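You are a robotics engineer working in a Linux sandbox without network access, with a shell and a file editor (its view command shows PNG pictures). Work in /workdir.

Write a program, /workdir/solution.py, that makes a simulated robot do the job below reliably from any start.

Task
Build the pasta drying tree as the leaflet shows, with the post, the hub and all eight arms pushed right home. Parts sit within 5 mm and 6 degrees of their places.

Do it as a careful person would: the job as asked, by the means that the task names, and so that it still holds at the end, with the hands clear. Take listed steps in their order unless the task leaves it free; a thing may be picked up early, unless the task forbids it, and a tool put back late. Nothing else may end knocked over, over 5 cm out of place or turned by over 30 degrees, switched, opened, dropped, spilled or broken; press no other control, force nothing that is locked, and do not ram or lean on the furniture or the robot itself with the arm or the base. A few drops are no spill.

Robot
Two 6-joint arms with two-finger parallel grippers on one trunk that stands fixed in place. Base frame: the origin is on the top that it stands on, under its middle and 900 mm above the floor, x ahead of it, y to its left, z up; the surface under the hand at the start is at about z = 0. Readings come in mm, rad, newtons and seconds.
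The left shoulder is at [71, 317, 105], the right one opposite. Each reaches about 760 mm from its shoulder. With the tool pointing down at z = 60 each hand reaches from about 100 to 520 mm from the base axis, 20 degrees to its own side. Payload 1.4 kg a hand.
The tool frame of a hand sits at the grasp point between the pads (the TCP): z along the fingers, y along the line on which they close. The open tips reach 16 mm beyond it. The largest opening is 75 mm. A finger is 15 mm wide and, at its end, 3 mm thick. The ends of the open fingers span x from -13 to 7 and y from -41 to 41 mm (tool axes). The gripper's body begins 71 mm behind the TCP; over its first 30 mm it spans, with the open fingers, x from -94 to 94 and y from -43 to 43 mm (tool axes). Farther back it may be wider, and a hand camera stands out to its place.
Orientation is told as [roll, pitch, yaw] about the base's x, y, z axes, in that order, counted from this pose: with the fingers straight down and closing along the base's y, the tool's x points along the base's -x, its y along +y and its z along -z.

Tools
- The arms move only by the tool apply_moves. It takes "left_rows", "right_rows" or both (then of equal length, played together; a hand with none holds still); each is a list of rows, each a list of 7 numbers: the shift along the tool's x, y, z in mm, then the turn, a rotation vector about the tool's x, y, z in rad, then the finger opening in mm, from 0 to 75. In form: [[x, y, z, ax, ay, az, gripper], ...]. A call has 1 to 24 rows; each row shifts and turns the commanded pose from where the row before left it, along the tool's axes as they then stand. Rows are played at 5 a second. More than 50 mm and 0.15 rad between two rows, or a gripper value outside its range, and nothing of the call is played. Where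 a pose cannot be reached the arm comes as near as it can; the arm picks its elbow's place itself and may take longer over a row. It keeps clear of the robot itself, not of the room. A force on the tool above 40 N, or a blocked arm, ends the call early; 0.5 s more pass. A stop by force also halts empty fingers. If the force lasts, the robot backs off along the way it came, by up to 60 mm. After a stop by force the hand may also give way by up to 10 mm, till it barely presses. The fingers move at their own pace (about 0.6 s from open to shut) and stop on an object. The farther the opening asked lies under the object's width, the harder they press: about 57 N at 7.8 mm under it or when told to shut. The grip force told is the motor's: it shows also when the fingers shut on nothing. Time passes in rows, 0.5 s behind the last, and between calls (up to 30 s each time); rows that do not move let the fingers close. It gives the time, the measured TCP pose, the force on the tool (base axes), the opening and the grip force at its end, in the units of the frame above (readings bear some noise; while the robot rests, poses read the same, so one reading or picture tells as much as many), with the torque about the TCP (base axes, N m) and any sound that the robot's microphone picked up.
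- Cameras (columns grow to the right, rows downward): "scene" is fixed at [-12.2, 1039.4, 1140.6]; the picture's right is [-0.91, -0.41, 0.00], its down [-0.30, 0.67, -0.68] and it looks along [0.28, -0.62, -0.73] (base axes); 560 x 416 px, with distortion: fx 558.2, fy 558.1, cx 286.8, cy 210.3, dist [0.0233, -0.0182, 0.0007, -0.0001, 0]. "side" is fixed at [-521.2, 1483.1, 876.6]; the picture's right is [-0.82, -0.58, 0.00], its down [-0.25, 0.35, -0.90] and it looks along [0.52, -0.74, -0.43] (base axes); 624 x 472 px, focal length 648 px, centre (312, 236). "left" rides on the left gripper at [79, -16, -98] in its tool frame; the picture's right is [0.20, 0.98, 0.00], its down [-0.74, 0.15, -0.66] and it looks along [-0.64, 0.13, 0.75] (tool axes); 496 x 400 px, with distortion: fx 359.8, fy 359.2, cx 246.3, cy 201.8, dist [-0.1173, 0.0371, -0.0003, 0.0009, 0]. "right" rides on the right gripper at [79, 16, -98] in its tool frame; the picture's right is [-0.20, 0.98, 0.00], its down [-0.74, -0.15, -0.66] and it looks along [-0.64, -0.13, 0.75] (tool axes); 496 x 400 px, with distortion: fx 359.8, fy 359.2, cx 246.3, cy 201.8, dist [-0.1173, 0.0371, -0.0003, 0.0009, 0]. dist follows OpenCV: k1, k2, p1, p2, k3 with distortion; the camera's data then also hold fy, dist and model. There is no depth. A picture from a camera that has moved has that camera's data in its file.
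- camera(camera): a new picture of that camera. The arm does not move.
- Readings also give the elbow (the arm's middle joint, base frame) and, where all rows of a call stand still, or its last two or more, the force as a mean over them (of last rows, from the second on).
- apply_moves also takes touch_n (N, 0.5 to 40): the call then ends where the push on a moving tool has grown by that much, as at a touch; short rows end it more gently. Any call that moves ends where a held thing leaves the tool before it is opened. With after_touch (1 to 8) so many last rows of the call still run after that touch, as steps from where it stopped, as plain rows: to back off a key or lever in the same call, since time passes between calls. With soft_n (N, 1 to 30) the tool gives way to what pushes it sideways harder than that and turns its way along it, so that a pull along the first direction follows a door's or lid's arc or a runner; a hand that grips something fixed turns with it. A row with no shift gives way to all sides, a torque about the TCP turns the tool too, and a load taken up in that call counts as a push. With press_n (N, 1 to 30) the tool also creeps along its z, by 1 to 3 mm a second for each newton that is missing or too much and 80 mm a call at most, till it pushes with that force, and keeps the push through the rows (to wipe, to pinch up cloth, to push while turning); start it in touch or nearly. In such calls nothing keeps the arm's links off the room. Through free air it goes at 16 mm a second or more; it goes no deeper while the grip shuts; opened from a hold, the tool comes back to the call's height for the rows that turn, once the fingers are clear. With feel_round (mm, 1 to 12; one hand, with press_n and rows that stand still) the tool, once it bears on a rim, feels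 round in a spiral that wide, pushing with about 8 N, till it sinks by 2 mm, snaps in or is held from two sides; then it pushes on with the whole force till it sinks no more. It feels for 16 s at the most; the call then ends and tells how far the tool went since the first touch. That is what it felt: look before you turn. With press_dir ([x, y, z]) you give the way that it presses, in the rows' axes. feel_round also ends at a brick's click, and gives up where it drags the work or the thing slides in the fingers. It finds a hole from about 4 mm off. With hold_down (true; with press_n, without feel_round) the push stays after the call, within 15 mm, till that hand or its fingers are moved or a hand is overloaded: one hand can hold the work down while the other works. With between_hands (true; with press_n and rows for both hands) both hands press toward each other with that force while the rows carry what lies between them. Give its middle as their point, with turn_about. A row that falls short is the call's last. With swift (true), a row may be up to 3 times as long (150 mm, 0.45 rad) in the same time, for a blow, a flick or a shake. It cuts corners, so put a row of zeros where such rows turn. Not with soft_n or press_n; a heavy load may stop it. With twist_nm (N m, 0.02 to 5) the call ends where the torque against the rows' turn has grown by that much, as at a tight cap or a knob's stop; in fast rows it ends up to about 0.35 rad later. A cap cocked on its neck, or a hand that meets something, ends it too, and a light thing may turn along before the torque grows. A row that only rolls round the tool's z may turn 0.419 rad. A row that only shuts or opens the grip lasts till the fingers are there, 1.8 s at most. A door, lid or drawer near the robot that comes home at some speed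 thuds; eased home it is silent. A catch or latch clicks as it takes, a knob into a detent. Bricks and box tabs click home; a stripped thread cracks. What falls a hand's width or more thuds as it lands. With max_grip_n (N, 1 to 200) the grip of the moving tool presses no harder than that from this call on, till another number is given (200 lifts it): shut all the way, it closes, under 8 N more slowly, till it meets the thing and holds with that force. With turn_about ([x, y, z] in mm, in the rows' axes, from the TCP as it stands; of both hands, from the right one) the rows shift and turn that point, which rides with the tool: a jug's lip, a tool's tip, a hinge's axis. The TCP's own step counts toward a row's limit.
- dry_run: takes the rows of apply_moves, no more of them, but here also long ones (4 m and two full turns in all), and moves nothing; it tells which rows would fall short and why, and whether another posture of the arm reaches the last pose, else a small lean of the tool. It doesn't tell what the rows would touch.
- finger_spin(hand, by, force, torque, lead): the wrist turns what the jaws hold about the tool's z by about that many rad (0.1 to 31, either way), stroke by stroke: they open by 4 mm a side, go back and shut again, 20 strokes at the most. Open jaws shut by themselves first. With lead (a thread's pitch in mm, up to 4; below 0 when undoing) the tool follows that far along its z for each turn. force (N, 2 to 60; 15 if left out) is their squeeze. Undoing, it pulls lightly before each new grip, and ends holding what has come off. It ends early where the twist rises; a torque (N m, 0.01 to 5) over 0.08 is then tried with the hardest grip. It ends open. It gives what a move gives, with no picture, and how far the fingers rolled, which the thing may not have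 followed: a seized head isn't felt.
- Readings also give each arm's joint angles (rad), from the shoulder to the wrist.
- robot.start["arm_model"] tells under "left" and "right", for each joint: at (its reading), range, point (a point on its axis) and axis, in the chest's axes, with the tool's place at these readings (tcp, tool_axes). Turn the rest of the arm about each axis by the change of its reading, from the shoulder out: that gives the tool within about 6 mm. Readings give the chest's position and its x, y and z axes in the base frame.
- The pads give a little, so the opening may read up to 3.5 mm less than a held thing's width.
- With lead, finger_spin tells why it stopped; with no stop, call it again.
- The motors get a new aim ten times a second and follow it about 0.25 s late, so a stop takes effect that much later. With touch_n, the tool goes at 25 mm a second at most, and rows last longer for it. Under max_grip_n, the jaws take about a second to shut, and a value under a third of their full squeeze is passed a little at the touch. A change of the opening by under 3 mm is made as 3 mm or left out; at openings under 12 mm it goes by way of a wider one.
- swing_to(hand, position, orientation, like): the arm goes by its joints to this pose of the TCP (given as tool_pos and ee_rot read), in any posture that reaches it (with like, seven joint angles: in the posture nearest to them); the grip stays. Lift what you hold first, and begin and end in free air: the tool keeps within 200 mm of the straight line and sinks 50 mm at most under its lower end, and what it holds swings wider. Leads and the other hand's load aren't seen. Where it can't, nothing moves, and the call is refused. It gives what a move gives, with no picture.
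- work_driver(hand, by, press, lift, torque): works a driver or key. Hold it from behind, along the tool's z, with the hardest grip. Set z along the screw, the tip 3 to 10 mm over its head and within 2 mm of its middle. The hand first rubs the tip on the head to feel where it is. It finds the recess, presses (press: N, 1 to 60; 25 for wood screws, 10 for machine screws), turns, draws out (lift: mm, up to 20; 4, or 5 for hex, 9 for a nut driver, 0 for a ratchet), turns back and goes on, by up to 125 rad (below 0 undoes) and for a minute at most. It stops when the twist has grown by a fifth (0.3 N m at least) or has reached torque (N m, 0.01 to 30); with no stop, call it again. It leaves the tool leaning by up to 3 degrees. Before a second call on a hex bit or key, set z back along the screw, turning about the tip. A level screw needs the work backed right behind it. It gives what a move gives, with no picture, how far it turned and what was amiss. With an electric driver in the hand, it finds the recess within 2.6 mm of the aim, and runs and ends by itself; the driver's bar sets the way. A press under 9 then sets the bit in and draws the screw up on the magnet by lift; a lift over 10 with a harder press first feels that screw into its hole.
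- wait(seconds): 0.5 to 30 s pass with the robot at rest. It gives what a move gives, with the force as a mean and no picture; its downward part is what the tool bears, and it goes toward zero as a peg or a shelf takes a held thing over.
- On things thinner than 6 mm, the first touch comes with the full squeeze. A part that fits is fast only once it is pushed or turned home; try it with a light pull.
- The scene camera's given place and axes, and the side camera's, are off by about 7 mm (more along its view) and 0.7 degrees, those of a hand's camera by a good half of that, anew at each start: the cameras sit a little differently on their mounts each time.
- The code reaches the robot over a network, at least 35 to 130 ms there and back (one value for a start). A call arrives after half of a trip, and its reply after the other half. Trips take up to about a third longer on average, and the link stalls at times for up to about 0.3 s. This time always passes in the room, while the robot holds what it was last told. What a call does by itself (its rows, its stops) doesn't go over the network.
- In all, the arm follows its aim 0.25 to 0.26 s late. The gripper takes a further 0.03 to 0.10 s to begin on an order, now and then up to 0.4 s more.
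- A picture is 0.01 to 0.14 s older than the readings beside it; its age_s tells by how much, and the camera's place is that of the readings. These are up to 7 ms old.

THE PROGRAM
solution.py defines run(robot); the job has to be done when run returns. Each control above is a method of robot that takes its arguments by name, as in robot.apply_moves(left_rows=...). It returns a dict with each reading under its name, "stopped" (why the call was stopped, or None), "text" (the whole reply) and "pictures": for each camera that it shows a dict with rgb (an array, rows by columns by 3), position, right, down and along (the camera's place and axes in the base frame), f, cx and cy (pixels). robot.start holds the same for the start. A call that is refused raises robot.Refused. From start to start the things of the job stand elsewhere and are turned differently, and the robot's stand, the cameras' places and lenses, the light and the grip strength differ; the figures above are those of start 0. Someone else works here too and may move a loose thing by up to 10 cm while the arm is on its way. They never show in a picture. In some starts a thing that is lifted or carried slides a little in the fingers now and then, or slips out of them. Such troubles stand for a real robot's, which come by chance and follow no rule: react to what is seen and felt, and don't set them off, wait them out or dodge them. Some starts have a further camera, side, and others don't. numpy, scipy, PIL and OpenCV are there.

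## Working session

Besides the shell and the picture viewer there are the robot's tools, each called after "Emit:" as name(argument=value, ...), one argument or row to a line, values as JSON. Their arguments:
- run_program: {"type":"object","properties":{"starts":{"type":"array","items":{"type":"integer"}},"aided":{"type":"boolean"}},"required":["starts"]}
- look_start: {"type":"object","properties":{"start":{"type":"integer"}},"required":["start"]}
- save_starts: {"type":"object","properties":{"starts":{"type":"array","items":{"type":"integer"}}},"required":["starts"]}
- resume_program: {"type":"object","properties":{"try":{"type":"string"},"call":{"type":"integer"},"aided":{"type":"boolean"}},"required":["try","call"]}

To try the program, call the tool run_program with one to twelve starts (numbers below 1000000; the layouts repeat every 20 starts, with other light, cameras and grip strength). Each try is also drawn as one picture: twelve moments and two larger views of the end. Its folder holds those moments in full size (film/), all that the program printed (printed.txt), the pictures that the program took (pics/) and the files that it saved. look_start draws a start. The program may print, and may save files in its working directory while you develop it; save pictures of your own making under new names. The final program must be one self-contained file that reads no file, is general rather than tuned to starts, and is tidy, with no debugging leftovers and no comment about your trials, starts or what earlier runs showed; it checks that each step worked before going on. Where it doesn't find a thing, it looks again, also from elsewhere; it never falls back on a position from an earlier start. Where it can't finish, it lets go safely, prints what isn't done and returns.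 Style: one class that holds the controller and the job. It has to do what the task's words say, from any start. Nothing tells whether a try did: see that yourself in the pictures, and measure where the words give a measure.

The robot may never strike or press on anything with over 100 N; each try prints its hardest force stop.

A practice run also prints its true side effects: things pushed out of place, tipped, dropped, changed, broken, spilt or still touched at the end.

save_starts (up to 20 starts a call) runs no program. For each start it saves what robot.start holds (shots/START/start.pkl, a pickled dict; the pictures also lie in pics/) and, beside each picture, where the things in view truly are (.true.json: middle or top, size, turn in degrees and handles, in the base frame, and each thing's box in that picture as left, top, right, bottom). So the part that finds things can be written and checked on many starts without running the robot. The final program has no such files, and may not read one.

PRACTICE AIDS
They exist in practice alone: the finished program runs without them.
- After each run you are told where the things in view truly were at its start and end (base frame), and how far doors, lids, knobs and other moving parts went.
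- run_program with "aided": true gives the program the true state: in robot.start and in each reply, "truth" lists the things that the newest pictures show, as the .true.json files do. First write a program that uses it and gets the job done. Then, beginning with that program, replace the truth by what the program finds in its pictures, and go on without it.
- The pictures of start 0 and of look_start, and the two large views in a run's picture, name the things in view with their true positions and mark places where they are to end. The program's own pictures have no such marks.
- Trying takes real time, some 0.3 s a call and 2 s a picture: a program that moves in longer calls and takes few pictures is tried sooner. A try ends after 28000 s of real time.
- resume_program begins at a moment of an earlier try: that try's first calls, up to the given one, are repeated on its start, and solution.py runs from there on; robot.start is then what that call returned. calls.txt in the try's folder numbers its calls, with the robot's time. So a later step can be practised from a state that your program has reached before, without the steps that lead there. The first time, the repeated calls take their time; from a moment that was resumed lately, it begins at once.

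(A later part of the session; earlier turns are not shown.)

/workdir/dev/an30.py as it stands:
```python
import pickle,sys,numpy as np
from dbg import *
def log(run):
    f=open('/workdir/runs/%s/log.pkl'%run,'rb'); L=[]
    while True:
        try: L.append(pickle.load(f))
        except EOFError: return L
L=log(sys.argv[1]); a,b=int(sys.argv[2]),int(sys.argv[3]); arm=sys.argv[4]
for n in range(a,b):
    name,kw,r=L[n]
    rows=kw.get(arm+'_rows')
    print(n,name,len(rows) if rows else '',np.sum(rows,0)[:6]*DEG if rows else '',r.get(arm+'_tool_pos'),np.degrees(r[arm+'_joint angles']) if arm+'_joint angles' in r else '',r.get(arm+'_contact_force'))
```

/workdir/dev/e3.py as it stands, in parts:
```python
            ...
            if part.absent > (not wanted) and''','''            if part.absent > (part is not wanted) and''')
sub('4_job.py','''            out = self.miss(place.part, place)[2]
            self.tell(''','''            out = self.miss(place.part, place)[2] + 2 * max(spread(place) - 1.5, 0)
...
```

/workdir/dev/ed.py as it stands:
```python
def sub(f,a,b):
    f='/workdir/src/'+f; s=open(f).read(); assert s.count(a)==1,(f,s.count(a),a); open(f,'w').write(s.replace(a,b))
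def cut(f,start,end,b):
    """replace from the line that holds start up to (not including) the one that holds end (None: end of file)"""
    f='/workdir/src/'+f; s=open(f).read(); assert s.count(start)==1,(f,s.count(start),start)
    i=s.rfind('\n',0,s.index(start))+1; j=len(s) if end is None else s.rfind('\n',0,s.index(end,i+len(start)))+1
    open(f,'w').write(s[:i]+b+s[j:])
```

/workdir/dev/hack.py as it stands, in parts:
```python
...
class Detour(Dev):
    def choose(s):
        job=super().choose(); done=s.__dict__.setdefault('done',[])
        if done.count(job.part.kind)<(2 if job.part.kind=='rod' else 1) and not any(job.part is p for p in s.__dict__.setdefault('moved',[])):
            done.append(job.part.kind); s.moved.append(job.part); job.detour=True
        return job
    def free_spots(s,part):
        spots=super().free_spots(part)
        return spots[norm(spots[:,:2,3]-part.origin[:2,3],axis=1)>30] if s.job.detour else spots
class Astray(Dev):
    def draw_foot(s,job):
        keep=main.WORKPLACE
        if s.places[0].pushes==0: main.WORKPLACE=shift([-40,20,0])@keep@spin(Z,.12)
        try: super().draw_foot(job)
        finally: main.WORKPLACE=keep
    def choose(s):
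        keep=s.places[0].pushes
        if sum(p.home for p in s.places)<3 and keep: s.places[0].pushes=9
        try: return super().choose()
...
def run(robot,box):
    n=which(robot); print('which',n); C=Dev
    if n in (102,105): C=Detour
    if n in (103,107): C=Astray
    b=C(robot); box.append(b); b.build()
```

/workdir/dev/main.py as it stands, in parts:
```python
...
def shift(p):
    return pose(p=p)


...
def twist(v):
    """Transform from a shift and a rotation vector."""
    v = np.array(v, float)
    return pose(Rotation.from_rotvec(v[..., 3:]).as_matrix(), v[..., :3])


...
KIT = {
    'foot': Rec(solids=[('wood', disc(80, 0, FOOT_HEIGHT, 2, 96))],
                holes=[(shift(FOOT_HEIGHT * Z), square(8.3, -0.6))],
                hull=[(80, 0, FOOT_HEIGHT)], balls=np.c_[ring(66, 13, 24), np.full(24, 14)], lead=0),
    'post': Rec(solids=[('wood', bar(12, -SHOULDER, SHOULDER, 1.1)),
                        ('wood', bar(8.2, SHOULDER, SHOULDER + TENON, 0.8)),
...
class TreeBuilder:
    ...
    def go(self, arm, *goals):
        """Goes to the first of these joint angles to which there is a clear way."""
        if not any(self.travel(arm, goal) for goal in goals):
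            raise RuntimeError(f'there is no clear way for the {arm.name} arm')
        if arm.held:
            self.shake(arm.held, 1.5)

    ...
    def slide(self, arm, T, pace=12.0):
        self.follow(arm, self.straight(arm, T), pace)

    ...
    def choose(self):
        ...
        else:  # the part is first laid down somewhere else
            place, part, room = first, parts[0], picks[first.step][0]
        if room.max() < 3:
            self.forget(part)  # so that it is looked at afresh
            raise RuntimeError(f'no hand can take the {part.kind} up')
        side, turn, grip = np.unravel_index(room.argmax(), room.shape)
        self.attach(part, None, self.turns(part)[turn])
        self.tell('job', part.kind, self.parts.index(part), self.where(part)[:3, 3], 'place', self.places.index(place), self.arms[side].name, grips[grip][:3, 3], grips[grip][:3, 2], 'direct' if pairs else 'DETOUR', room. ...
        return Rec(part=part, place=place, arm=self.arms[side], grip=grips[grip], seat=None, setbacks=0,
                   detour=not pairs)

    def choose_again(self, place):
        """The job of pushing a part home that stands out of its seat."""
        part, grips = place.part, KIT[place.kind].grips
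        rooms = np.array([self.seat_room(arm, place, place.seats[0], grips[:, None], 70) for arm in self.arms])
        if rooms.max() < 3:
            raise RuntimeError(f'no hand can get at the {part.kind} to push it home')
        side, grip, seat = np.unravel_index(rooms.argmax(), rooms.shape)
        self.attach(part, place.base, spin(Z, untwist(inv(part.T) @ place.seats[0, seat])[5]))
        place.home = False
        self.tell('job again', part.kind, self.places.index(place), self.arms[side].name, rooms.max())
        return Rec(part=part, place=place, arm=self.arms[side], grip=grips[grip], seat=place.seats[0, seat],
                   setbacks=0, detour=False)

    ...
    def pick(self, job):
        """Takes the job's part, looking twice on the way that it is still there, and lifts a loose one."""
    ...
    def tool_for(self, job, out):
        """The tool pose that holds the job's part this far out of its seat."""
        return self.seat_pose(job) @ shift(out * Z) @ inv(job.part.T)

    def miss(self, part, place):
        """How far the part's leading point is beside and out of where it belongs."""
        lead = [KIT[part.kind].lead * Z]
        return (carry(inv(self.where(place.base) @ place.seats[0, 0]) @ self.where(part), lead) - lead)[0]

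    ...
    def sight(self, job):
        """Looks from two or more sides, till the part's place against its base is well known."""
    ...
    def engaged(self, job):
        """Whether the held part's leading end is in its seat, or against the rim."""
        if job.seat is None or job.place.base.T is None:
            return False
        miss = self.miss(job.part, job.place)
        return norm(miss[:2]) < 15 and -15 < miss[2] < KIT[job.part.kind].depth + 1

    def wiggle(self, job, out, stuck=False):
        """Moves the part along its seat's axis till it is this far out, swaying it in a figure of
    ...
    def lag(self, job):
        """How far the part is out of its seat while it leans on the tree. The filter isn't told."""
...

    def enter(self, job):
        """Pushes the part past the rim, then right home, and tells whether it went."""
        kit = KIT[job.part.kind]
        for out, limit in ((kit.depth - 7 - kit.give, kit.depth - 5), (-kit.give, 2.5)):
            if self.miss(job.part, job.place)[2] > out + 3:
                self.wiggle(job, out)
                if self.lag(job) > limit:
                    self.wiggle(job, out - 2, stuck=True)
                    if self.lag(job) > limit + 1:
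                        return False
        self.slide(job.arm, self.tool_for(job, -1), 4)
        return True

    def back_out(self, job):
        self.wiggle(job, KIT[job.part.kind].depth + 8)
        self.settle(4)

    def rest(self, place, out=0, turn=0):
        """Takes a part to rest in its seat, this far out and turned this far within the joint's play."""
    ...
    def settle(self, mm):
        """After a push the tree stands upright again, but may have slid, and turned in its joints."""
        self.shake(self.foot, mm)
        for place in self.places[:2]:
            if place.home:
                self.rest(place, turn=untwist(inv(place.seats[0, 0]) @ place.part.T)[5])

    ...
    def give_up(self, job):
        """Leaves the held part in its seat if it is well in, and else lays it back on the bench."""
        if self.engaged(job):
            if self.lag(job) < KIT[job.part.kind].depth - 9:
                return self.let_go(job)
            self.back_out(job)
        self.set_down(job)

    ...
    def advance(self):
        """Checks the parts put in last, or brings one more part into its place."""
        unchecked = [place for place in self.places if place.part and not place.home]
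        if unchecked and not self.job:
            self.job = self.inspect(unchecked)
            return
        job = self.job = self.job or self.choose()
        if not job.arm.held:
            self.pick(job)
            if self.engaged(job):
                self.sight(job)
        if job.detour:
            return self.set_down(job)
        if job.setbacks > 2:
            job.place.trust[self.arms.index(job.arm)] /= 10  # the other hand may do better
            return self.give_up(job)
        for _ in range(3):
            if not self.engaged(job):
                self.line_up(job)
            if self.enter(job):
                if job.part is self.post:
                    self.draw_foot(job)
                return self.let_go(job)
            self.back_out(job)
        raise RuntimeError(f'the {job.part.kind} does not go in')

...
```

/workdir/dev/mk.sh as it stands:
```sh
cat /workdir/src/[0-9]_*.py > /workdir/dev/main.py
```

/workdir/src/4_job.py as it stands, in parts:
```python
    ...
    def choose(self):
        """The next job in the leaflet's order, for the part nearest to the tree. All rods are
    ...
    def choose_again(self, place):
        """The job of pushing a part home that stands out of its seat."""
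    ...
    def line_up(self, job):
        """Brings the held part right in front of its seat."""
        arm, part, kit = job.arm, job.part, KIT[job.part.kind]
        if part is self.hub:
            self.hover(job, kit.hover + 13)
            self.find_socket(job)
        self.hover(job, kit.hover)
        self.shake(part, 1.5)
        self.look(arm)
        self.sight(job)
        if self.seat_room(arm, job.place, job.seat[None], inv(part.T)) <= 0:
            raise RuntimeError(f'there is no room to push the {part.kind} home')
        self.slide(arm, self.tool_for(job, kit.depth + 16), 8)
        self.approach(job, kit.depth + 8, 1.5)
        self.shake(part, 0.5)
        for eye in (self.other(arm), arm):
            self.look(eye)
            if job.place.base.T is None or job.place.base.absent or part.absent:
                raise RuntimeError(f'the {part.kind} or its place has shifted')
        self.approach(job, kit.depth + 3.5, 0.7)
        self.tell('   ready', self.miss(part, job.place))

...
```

View /workdir/tmp/m.png

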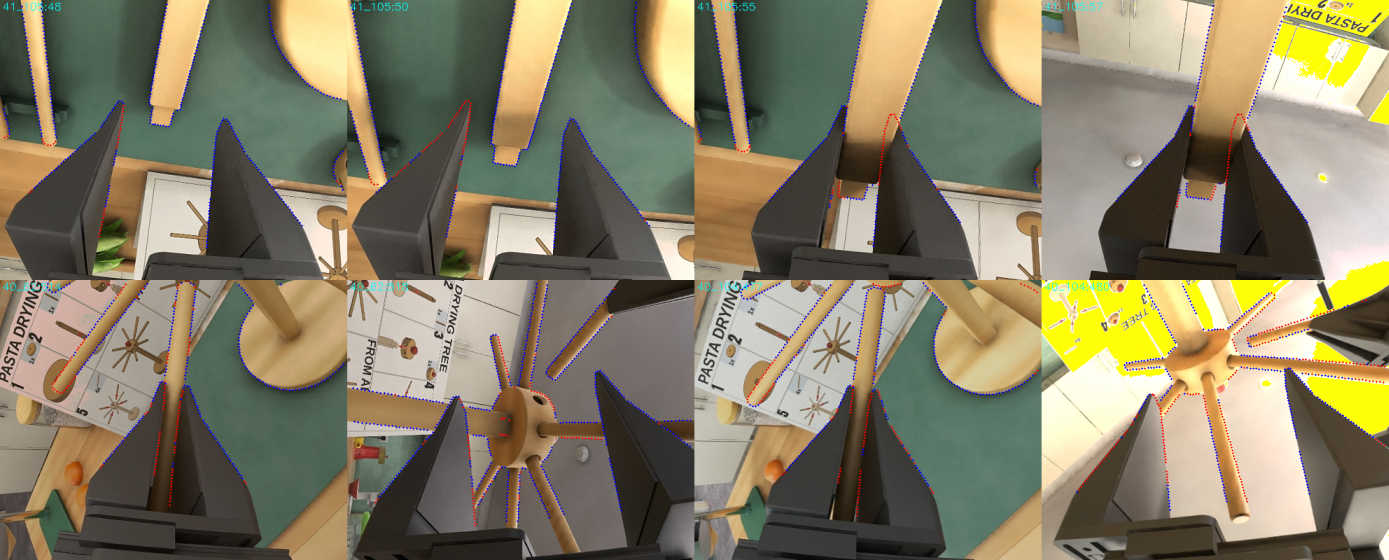

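```bash
cd /workdir/dev; grep -n -E "^(job|look (49[0-9]|51[0-8]) )" ../runs/040_start62/out.txt | tail -8 | cut -c1-150; python an30.py 040_start62 492 519 left | grep -v camera | cut -c1-170 | tail -18;  grep -n -E "^(job|look (4[67][0-9]|480) )" ../runs/040_start104/out.txt | cut -c1-150 | sed -n '8,16p'; python an30.py 040_start104 466 481 left | grep -v camera | cut -c1-170
```

```text
135:job rod 5 [424.06 497.83  24.5 ] place 6 left [  5.   0. -12.] [-0.71  0.   -0.71] direct 22.8
159:job rod 6 [424.52 453.54  24.59] place 3 left [ 5.  0. 24.] [-0.97  0.    0.26] direct 19.1
185:job rod 9 [428.81 -85.5   24.06] place 7 right [ 5.  0. 12.] [-0.71  0.   -0.71] direct 22.2
209:job rod 10 [ 429.48 -129.59   24.07] place 9 right [ 5.  0. 36.] [-0.79  0.   -0.61] direct 20.3
235:job rod 3 [422.72 587.    24.68] place 5 left [ 5.  0. 12.] [-0.71  0.   -0.71] direct 22.9
266:job again rod 5 left 23.807831265493768
297:look 514 l foot:14.2 rod3:2.6 rod4:19.1   | 13 0.7s
299:look 518 r post:6.2 hub:4.7 rod3:4.1 rod4:6.0 rod5:3.6 rod6:5.8 rod7:3.8 rod9:2.7 rod10:5.1   | 26 1.0s
495 apply_moves 9 [ 1.59  0.18  2.3  -0.03 -0.04  0.04] [307.1, 258.9, 283.7] [-23.38 -43.09   0.   123.7   50.88  52.43  99.18] [-1.7, 1.1, -0.1]
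497 apply_moves 24 [ 1.66  0.49  1.61 -0.07  0.06  0.06] [307.6, 257.6, 282.9] [-22.8  -42.97   0.   123.7   50.82  52.83  99.41] [-0.3, 0.0, -0.2]
498 apply_moves 1 [ 0.  0.  0. -0.  0. -0.] [307.6, 257.6, 282.9] [-22.8  -42.97   0.   123.7   50.82  52.83  99.41] [0.7, -0.2, -1.4]
500 apply_moves 24 [ 5.45  0.55  7.8  -0.07 -0.14  0.12] [313.2, 250.2, 282.4] [-18.62 -43.09   0.   124.27  48.3   56.38 102.5 ] [-0.7, 1.0, -0.5]
501 apply_moves 9 [ 1.83  0.16  2.59 -0.02 -0.04  0.04] [315.5, 247.4, 281.0] [-17.07 -42.91   0.   124.5   47.61  57.58 103.59] [-0.5, 0.3, -1.5]
503 apply_moves 24 [ 1.01  0.14  1.75 -0.05 -0.04  0.  ] [317.0, 247.5, 282.0] [-16.79 -42.91   0.   124.62  46.93  57.81 103.99] [-1.5, 0.1, -0.9]
504 apply_moves 1 [ 0.  0. -0.  0. -0.  0.] [317.0, 247.5, 282.0] [-16.79 -42.91   0.   124.62  46.93  57.81 103.99] [-1.3, 0.6, -1.2]
506 apply_moves 24 [-5.5  -0.5  -7.78  0.06  0.14 -0.12] [311.3, 253.8, 282.2] [-20.28 -42.91   0.   123.82  49.62  55.18 101.41] [-0.6, -1.5, -1.4]
507 apply_moves 24 [-5.42 -0.59 -7.81  0.08  0.15 -0.12] [305.4, 261.2, 282.9] [-24.12 -42.91   0.   123.13  52.31  52.48  98.32] [-1.0, -1.8, -1.7]
508 apply_moves 24 [-5.36 -0.68 -7.83  0.1   0.16 -0.12] [300.0, 270.8, 282.5] [-29.11 -42.23   0.   122.21  55.52  49.1   94.02] [-0.3, -0.8, -1.8]
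509 apply_moves 24 [-5.3  -0.79 -7.85  0.13  0.16 -0.12] [294.5, 278.1, 284.5] [-33.17 -41.48   0.   121.01  58.73  46.29  89.78] [-0.2, -0.2, -1.4]
510 apply_moves 1 [ 0. -0.  0. -0. -0.  0.] [294.5, 278.1, 284.5] [-33.17 -41.48   0.   121.01  58.73  46.29  89.78] [0.1, -0.5, -2.2]
511 apply_moves   [294.5, 278.1, 284.9] [-33.17 -41.48   0.   120.89  58.73  46.29  89.78] [-1.0, 0.2, -1.7]
512 apply_moves   [294.5, 278.1, 285.0] [-33.17 -41.48   0.   120.89  58.73  46.29  89.78] [-0.5, -0.1, -0.9]
513 apply_moves 3 [ -9.09  -1.71 -10.6    0.36   0.13  -0.5 ] [287.9, 289.9, 287.3] [-39.59 -39.88   0.   119.29  63.2   41.88  83.88] [-0.4, 0.0, -2.1]
515 apply_moves   [287.9, 289.9, 287.7] [-39.59 -39.88   0.   119.18  63.2   41.88  83.88] [0.7, -0.6, -0.3]
516 apply_moves   [287.7, 289.8, 288.2] [-39.59 -39.88   0.   119.18  63.2   41.88  83.88] [0.6, 0.2, 1.2]
517 apply_moves   [287.7, 289.8, 288.2] [-39.59 -39.88   0.   119.18  63.2   41.88  83.88] [-0.1, -1.5, -0.6]
188:job rod 9 [420.54 -84.92  24.32] place 7 right [ 5.  0. 36.] [-0.71  0.   -0.71] direct 23.1
221:job rod 4 [412.2  498.7   24.51] place 5 left [ 5.  0. 12.] [-0.71  0.   -0.71] direct 22.7
244:job again rod 5 left 25.81458423378469
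273:look 477 l foot:9.3 rod3:12.8 rod4:3.1 rod6:11.8   | 17 0.9s
275:look 480 r post:4.1 hub:3.8 rod5:2.0 rod6:6.2 rod8:7.4 rod9:1.7   | 28 0.9s
310:job rod 10 [ 421.09 -129.02   24.42] place 9 right [ 5.  0. 24.] [-0.79  0.   -0.61] direct 16.4
466 apply_moves 24 [ 1.37  0.07  1.52 -0.    0.04 -0.05] [323.7, 243.2, 303.9] [-12.61 -43.2    0.   121.93  43.49  63.43 102.67] [-0.8, 1.5, -1.2]
467 apply_moves 1 [-0. -0. -0. -0.  0. -0.] [323.7, 243.2, 303.9] [-12.61 -43.2    0.   121.93  43.49  63.43 102.67] [-0.5, 1.7, -1.0]
469 apply_moves 24 [-6.7  -0.11 -7.39 -0.05 -0.2   0.24] [318.0, 251.6, 302.5] [-16.62 -43.6    0.   121.58  45.78  60.28 100.5 ] [0.4, 0.7, -1.7]
470 apply_moves 24 [-6.84  0.04 -7.3  -0.08 -0.21  0.23] [311.7, 258.8, 302.4] [-20.23 -43.77   0.   120.89  48.41  57.7   97.8 ] [1.0, -0.5, -1.9]
471 apply_moves 24 [-6.95  0.12 -7.23 -0.1  -0.22  0.22] [306.1, 267.6, 303.6] [-24.92 -43.49   0.   119.92  50.99  54.09  94.02] [-0.3, -0.6, -2.3]
472 apply_moves 24 [-7.06  0.2  -7.18 -0.12 -0.23  0.2 ] [300.6, 276.0, 305.2] [-29.39 -43.09   0.   118.77  53.69  50.88  90.3 ] [-0.1, -2.0, -0.9]
473 apply_moves 1 [ 0. -0.  0. -0.  0. -0.] [300.6, 276.1, 305.3] [-29.39 -43.09   0.   118.77  53.69  50.88  90.41] [-0.6, -2.1, -1.4]
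474 apply_moves   [300.6, 276.1, 305.6] [-29.39 -43.09   0.   118.72  53.8   50.88  90.3 ] [0.8, -1.3, -0.5]
475 apply_moves   [300.6, 276.1, 305.7] [-29.39 -43.09   0.   118.72  53.8   50.88  90.3 ] [0.9, -0.7, 0.0]
476 apply_moves 3 [ -9.75   0.04 -10.74  -0.39  -0.37   0.02] [292.4, 287.4, 306.4] [-35.7  -42.     0.   116.88  58.5   46.93  84.4 ] [0.1, 0.4, -2.0]
478 apply_moves   [292.4, 287.4, 306.8] [-35.7  -42.     0.   116.83  58.5   46.81  84.4 ] [-0.1, -0.7, -0.1]
479 apply_moves   [292.4, 287.3, 306.9] [-35.7  -42.     0.   116.83  58.5   46.81  84.4 ] [0.7, 0.1, -1.5]
```

```bash
cd /workdir/dev; sed -n 258,298p ../runs/040_start62/out.txt | cut -c1-150 | grep -v "== mark"; echo; sed -n 242,272p ../runs/040_start104/out.txt | cut -c1-150 | grep -v "== mark"
```

```text
         hub [371. 174. 284.] yaw -98.0 tilt 3 | r102.6 dz-2 az128 tilt82
   lag [ 0.95 -0.52  3.26] [ 4.04  4.93 -9.12] False True
         hub [372. 172. 284.] yaw -99.0 tilt 3 | r102.6 dz-2 az128 tilt82
look 448 r post:1.7 hub:2.2 rod4:3.2 rod5:1.2 rod6:3.6 rod7:1.9 rod8:3.5 rod9:0.9   | 7 0.9s
look 451 l foot:2.2 post:2.5 hub:2.4 rod3:4.9 rod4:2.0 rod5:2.3 rod6:2.3 rod8:2.5 rod10:2.6   | 26 1.1s
   inspect 5 2 4.0 0.49 0
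         hub [361. 177. 284.] yaw -99.0 tilt 0 | r104.8 dz-7 az128 tilt85
job again rod 5 left 23.807831265493768
look 457 l foot:1.3 post:0.8 rod3:0.7 rod4:0.7 rod5:0.6 rod6:0.9   | 11 1.1s
look 459 l foot:1.6 post:1.4 hub:1.2 rod3:0.9 rod4:1.1 rod5:0.9 rod6:1.4   | 5 0.7s
look 466 r post:6.7 hub:10.2 rod3:14.0 rod4:14.7 rod5:10.8 rod8:13.1   | 40-rod4,hub,post 34 4.6s
   sight [0.43 0.72 0.55] 1 1.02 [1.48 2.42 3.35]
look 469 r foot:3.6 post:7.2 hub:9.7 rod3:8.2 rod4:8.0 rod5:10.6 rod6:8.9 rod7:11.5 rod8:9.3 rod9:10.5 rod10:10.2   | 77-foot,post,rod4,rod9 57-foot,p
   sight [ 0.65  0.58 -0.5 ] 2 1.73 [-1.53  1.63  3.94]
look 472 r foot:10.8 post:9.1 hub:8.3 rod5:7.1 rod6:8.5 rod7:8.1 rod8:8.1 rod9:7.3 rod10:7.8   | 43 1.0s
   sight [-0.15  0.93 -0.34] 2 1.61 [-0.14 -0.63  4.56]
look 475 r foot:2.2 hub:2.0 rod3:2.0 rod4:2.0 rod5:2.2 rod6:2.0 rod7:2.0 rod8:1.8 rod9:2.1 rod10:2.0   | 15 1.3s
   sight [ 0.35  0.61 -0.71] 3 1.3 [-0.48  0.06  4.85]
look 478 r post:5.7 hub:6.1 rod3:6.9 rod4:6.9 rod5:6.2 rod6:6.1   | 21 0.9s
   sight [0.68 0.35 0.64] 4 1.27 [-0.01 -0.28  6.25]
look 481 r hub:1.9 rod5:1.5 rod9:2.3   | 14 0.7s
   sight [0.43 0.9  0.02] 4 1.27 [-0.03 -0.22  6.34]
Setback: the rod and its place are not seen well enough.
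   lag [-0.24  0.53  6.17] [ 2.44  0.33 -6.15] False True
         hub [377. 161. 285.] yaw -99.0 tilt 2 | r103.6 dz-4 az127 tilt83
   lag [ 0.54 -0.62  6.08] [ 3.25  1.11 -8.15] False True
         hub [379. 160. 285.] yaw -99.0 tilt 2 | r103.6 dz-4 az127 tilt84
   lag [-0.36 -0.08 23.78] [3.35 1.27 7.17] False True
         hub [374. 165. 284.] yaw -99.0 tilt 2 | r121.4 dz-2 az127 tilt84
   lag [ 2.44  0.65 13.39] [2.62 0.78 5.7 ] False True
         hub [368. 173. 284.] yaw -99.0 tilt 0 | r109.4 dz-4 az126 tilt83
   lag [ 1.37 -1.62  5.77] [ 3.24  0.86 -7.5 ] False True
         hub [372. 168. 284.] yaw -100.0 tilt 1 | r103.6 dz-4 az127 tilt83
   lag [ 2.69 -2.08  6.94] [ 4.8   2.24 -8.18] False True
         hub [375. 169. 284.] yaw -99.0 tilt 2 | r102.8 dz-4 az127 tilt84
   seat room 28.642564041334218
look 514 l foot:14.2 rod3:2.6 rod4:19.1   | 13 0.7s
   TRUE new place drying tree foot [367.0, 173.0, 21.0] -99.0 0

   inspect 5 2 2.9 0.78 0
         hub [375. 184. 284.] yaw 172.0 tilt 0 | r102.8 dz-6 az127 tilt84
job again rod 5 left 25.81458423378469
look 425 l foot:4.4 rod3:1.8 rod4:1.2 rod5:3.0 rod6:0.6   | 33 1.0s
look 427 l foot:1.4 hub:2.4 rod3:3.1 rod4:2.4 rod5:2.1 rod6:2.7   | 7 1.1s
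look 434 r post:4.2 hub:7.5 rod4:10.5 rod5:6.5 rod6:11.4 rod8:12.2   | 68-post,rod6 78 2.8s
   sight [0.47 0.72 0.52] 1 1.07 [1.33 2.87 0.85]
look 437 r foot:2.1 hub:9.4 rod3:10.8 rod4:8.0 rod5:9.5 rod6:9.8 rod8:9.7   | 55-foot 63 2.3s
   sight [ 0.55  0.44 -0.71] 2 1.71 [-1.73  1.9   2.09]
look 439 r hub:2.2 rod5:5.0 rod7:1.9 rod8:1.9  ABSENT ['rod9'] | 42-rod9 1-rod9 2 5.5s
   sight [ 0.17  0.98 -0.12] 2 1.66 [-3.6   1.45  2.36]
look 441 r hub:0.8 rod5:1.2 rod7:0.6 rod9:1.1  ABSENT ['rod6'] | 11-rod6 1-rod6 28 5.5s
   sight [-0.35  0.83 -0.44] 2 1.57 [-3.62  0.35  3.42]
look 445 r post:1.4 rod3:1.8 rod6:2.1   | 22 0.7s
   sight [0.65 0.36 0.67] 2 1.3 [-2.56 -2.83  5.02]
look 447 r post:2.8 hub:2.5 rod3:2.0 rod5:2.4 rod6:1.8 rod7:2.5 rod8:2.0 rod9:1.9   | 15-rod5 5 2.3s
   sight [-0.55  0.65  0.52] 2 1.37 [-2.4  -2.94  5.65]
Setback: the rod and its place are not seen well enough.
   lag [-2.29 -2.62  5.59] [ 0.11  0.64 -7.07] False True
         hub [394. 168. 285.] yaw 171.0 tilt 3 | r103.4 dz-3 az128 tilt83
   lag [-2.19 -2.9   5.26] [ 0.56  1.06 -9.84] False True
         hub [396. 166. 285.] yaw 171.0 tilt 3 | r103.4 dz-3 az128 tilt83
   lag [-0.73 -2.74 10.67] [-0.04  0.57  6.44] False True
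         hub [385. 179. 284.] yaw 171.0 tilt 1 | r108.6 dz-2 az127 tilt82
   lag [-1.15 -3.24  5.87] [  2.04   0.79 -10.05] False True
         hub [393. 170. 285.] yaw 171.0 tilt 3 | r103.6 dz-3 az127 tilt83
   lag [-0.82 -2.62  6.6 ] [  2.53   0.79 -12.08] False True
         hub [394. 168. 285.] yaw 170.0 tilt 3 | r103.6 dz-3 az127 tilt83
   seat room 27.620083448968813
```

```bash
cd /workdir/dev; cat > e5.py <<'E'
from ed import *
f='4_job.py'
cut(f,'    def enter(self','    def back_out(self','''    def enter(self, job):
        """Pushes the part past the rim, then home, and tells whether it is well in. How deep it
        sits is seen best when it has been let go."""
        kit = KIT[job.part.kind]
        stages = [(kit.depth - 7 - kit.give, kit.depth - 5, kit.depth - 4), (-kit.give, 2.5, kit.depth - 12)]
        if job.again:
            self.wiggle(job, -kit.give - 1, stuck=True)
        for out, good, worst in () if job.again else stages:
            if self.miss(job.part, job.place)[2] > out + 3:
                self.wiggle(job, out)
                if self.lag(job) > good:
                    self.wiggle(job, out - 2, stuck=True)
                    if self.lag(job) > worst:
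                        return False
        self.slide(job.arm, self.tool_for(job, -1), 4)
        return True

''')
sub(f,'''            self.pick(job)
            if self.engaged(job):
                self.sight(job)
''','''            self.pick(job)
''')
sub(f,'''seat=None, setbacks=0,
                   detour=not pairs)''','''seat=None, setbacks=0,
                   detour=not pairs, again=False)''')
sub(f,"setbacks=0, detour=False)","setbacks=0, detour=False, again=True)")
sub(f,'''        self.wiggle(job, KIT[job.part.kind].depth + 8)
        self.settle(4)
''','''        self.wiggle(job, KIT[job.part.kind].depth + 8)
        self.settle(4)
        job.again = False
''')
sub(f,"if self.lag(job) < KIT[job.part.kind].depth - 9:","if self.lag(job) < KIT[job.part.kind].depth - 12:")
E
python e5.py; sh mk.sh; grep -n -A30 "def advance" main.py
```

```text
1686:    def advance(self):
1687-        """Checks the parts put in last, or brings one more part into its place."""
1688-        unchecked = [place for place in self.places if place.part and not place.home]
1689-        if unchecked and not self.job:
1690-            self.job = self.inspect(unchecked)
1691-            return
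1692-        job = self.job = self.job or self.choose()
1693-        if not job.arm.held:
1694-            self.pick(job)
1695-        if job.detour:
1696-            return self.set_down(job)
1697-        if job.setbacks > 2:
1698-            job.place.trust[self.arms.index(job.arm)] /= 10  # the other hand may do better
1699-            return self.give_up(job)
1700-        for _ in range(3):
1701-            if not self.engaged(job):
1702-                self.line_up(job)
1703-            if self.enter(job):
1704-                if job.part is self.post:
1705-                    self.draw_foot(job)
1706-                return self.let_go(job)
1707-            self.back_out(job)
1708-        raise RuntimeError(f'the {job.part.kind} does not go in')
1709-
1710-    def recover(self):
1711-        """After a setback: sees whether the part is still in the fingers."""
1712-        self.note(self.robot.wait(seconds=1))
1713-        job = self.job
1714-        if job and job.arm.held and job.arm.width < KIT[job.part.kind].width - 5:
1715-            if self.engaged(job):
1716-                return self.let_go(job)
```

```bash
cd /workdir/dev; cat > e6.py <<'E'
from ed import *
f='4_job.py'
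sub(f,"        for out, good, worst in () if job.again else stages:\n","        for out, good, worst in stages:\n")
sub(f,'''        self.settle(4)
        job.again = False
''','''        self.settle(4)
''')
sub(f,'''        arm, part, kit = job.arm, job.part, KIT[job.part.kind]
        if part is self.hub:
''','''        arm, part, kit, job.again = job.arm, job.part, KIT[job.part.kind], False
        if part is self.hub:
''')
E
python e6.py; sh mk.sh; python - <<'E'
s=open('hack.py').read()
a=s.index("    def choose(s):\n        keep"); b=s.index("@guard")
s=s[:a]+'''    def choose(s):
        if sum(p.home for p in s.places)==4 and not s.__dict__.get('once'):
            s.once=True; return s.choose_again(s.places[0])
        return super().choose()
class Again(Dev):
    def inspect(s,places):
        job=super().inspect(places)
        if not job and len(places)==1 and places[0].pushes==1 and s.places.index(places[0]) in (0,1,2,5,7,8): return s.choose_again(places[0])
        return job
class Slide(Dev):
    def pick(s,job):
        k=s.parts.index(job.part); done=s.__dict__.setdefault('done',[]); first=k not in done and not job.again; done.append(k)
        if first and k==1: job.part.T=job.part.T@shift(s.sign*55*Z); print('HACK post',s.sign*55)
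        super().pick(job)
        if first and k>2: d=s.sign*(-1)**k*(4+1.5*k); job.part.T=job.part.T@shift(d*Z); print('HACK rod',d)
        if first and k==2: job.part.T=twist([5*s.sign,0,4,0,.1*s.sign,0])@job.part.T; print('HACK hub')
'''+s[b:]
s=s.replace("    b=C(robot);","    if n in (110,111): C=Again\n    if n in (113,114): C=Slide; C.sign=(-1)**n\n    b=C(robot);")
open('hack.py','w').write(s)
E
cd ..; cp dev/hack.py solution.py; cd dev; timeout 500 python mock.py "[3]" job 2>&1 | tail -5 | cut -c1-200
```

```text
job rod 10 [420. -88.  24.] place 9 right [ 5.  0. 36.] [-0.79  0.   -0.61] direct 20.2
job rod 3 [420. 494.  24.] place 3 left [ 5.  0. 24.] [-0.97  0.    0.26] direct 18.5
job rod 4 [420. 538.  24.] place 7 left [5. 0. 0.] [-0.79  0.   -0.61] direct 20.3
job rod 5 [420. 582.  24.] place 5 left [ 5.  0. 24.] [-0.71  0.   -0.71] direct 22.4
START 3 done 10 calls 262 rows 3005 looks 92 cpu 65 [375. 190.] -10.0
```

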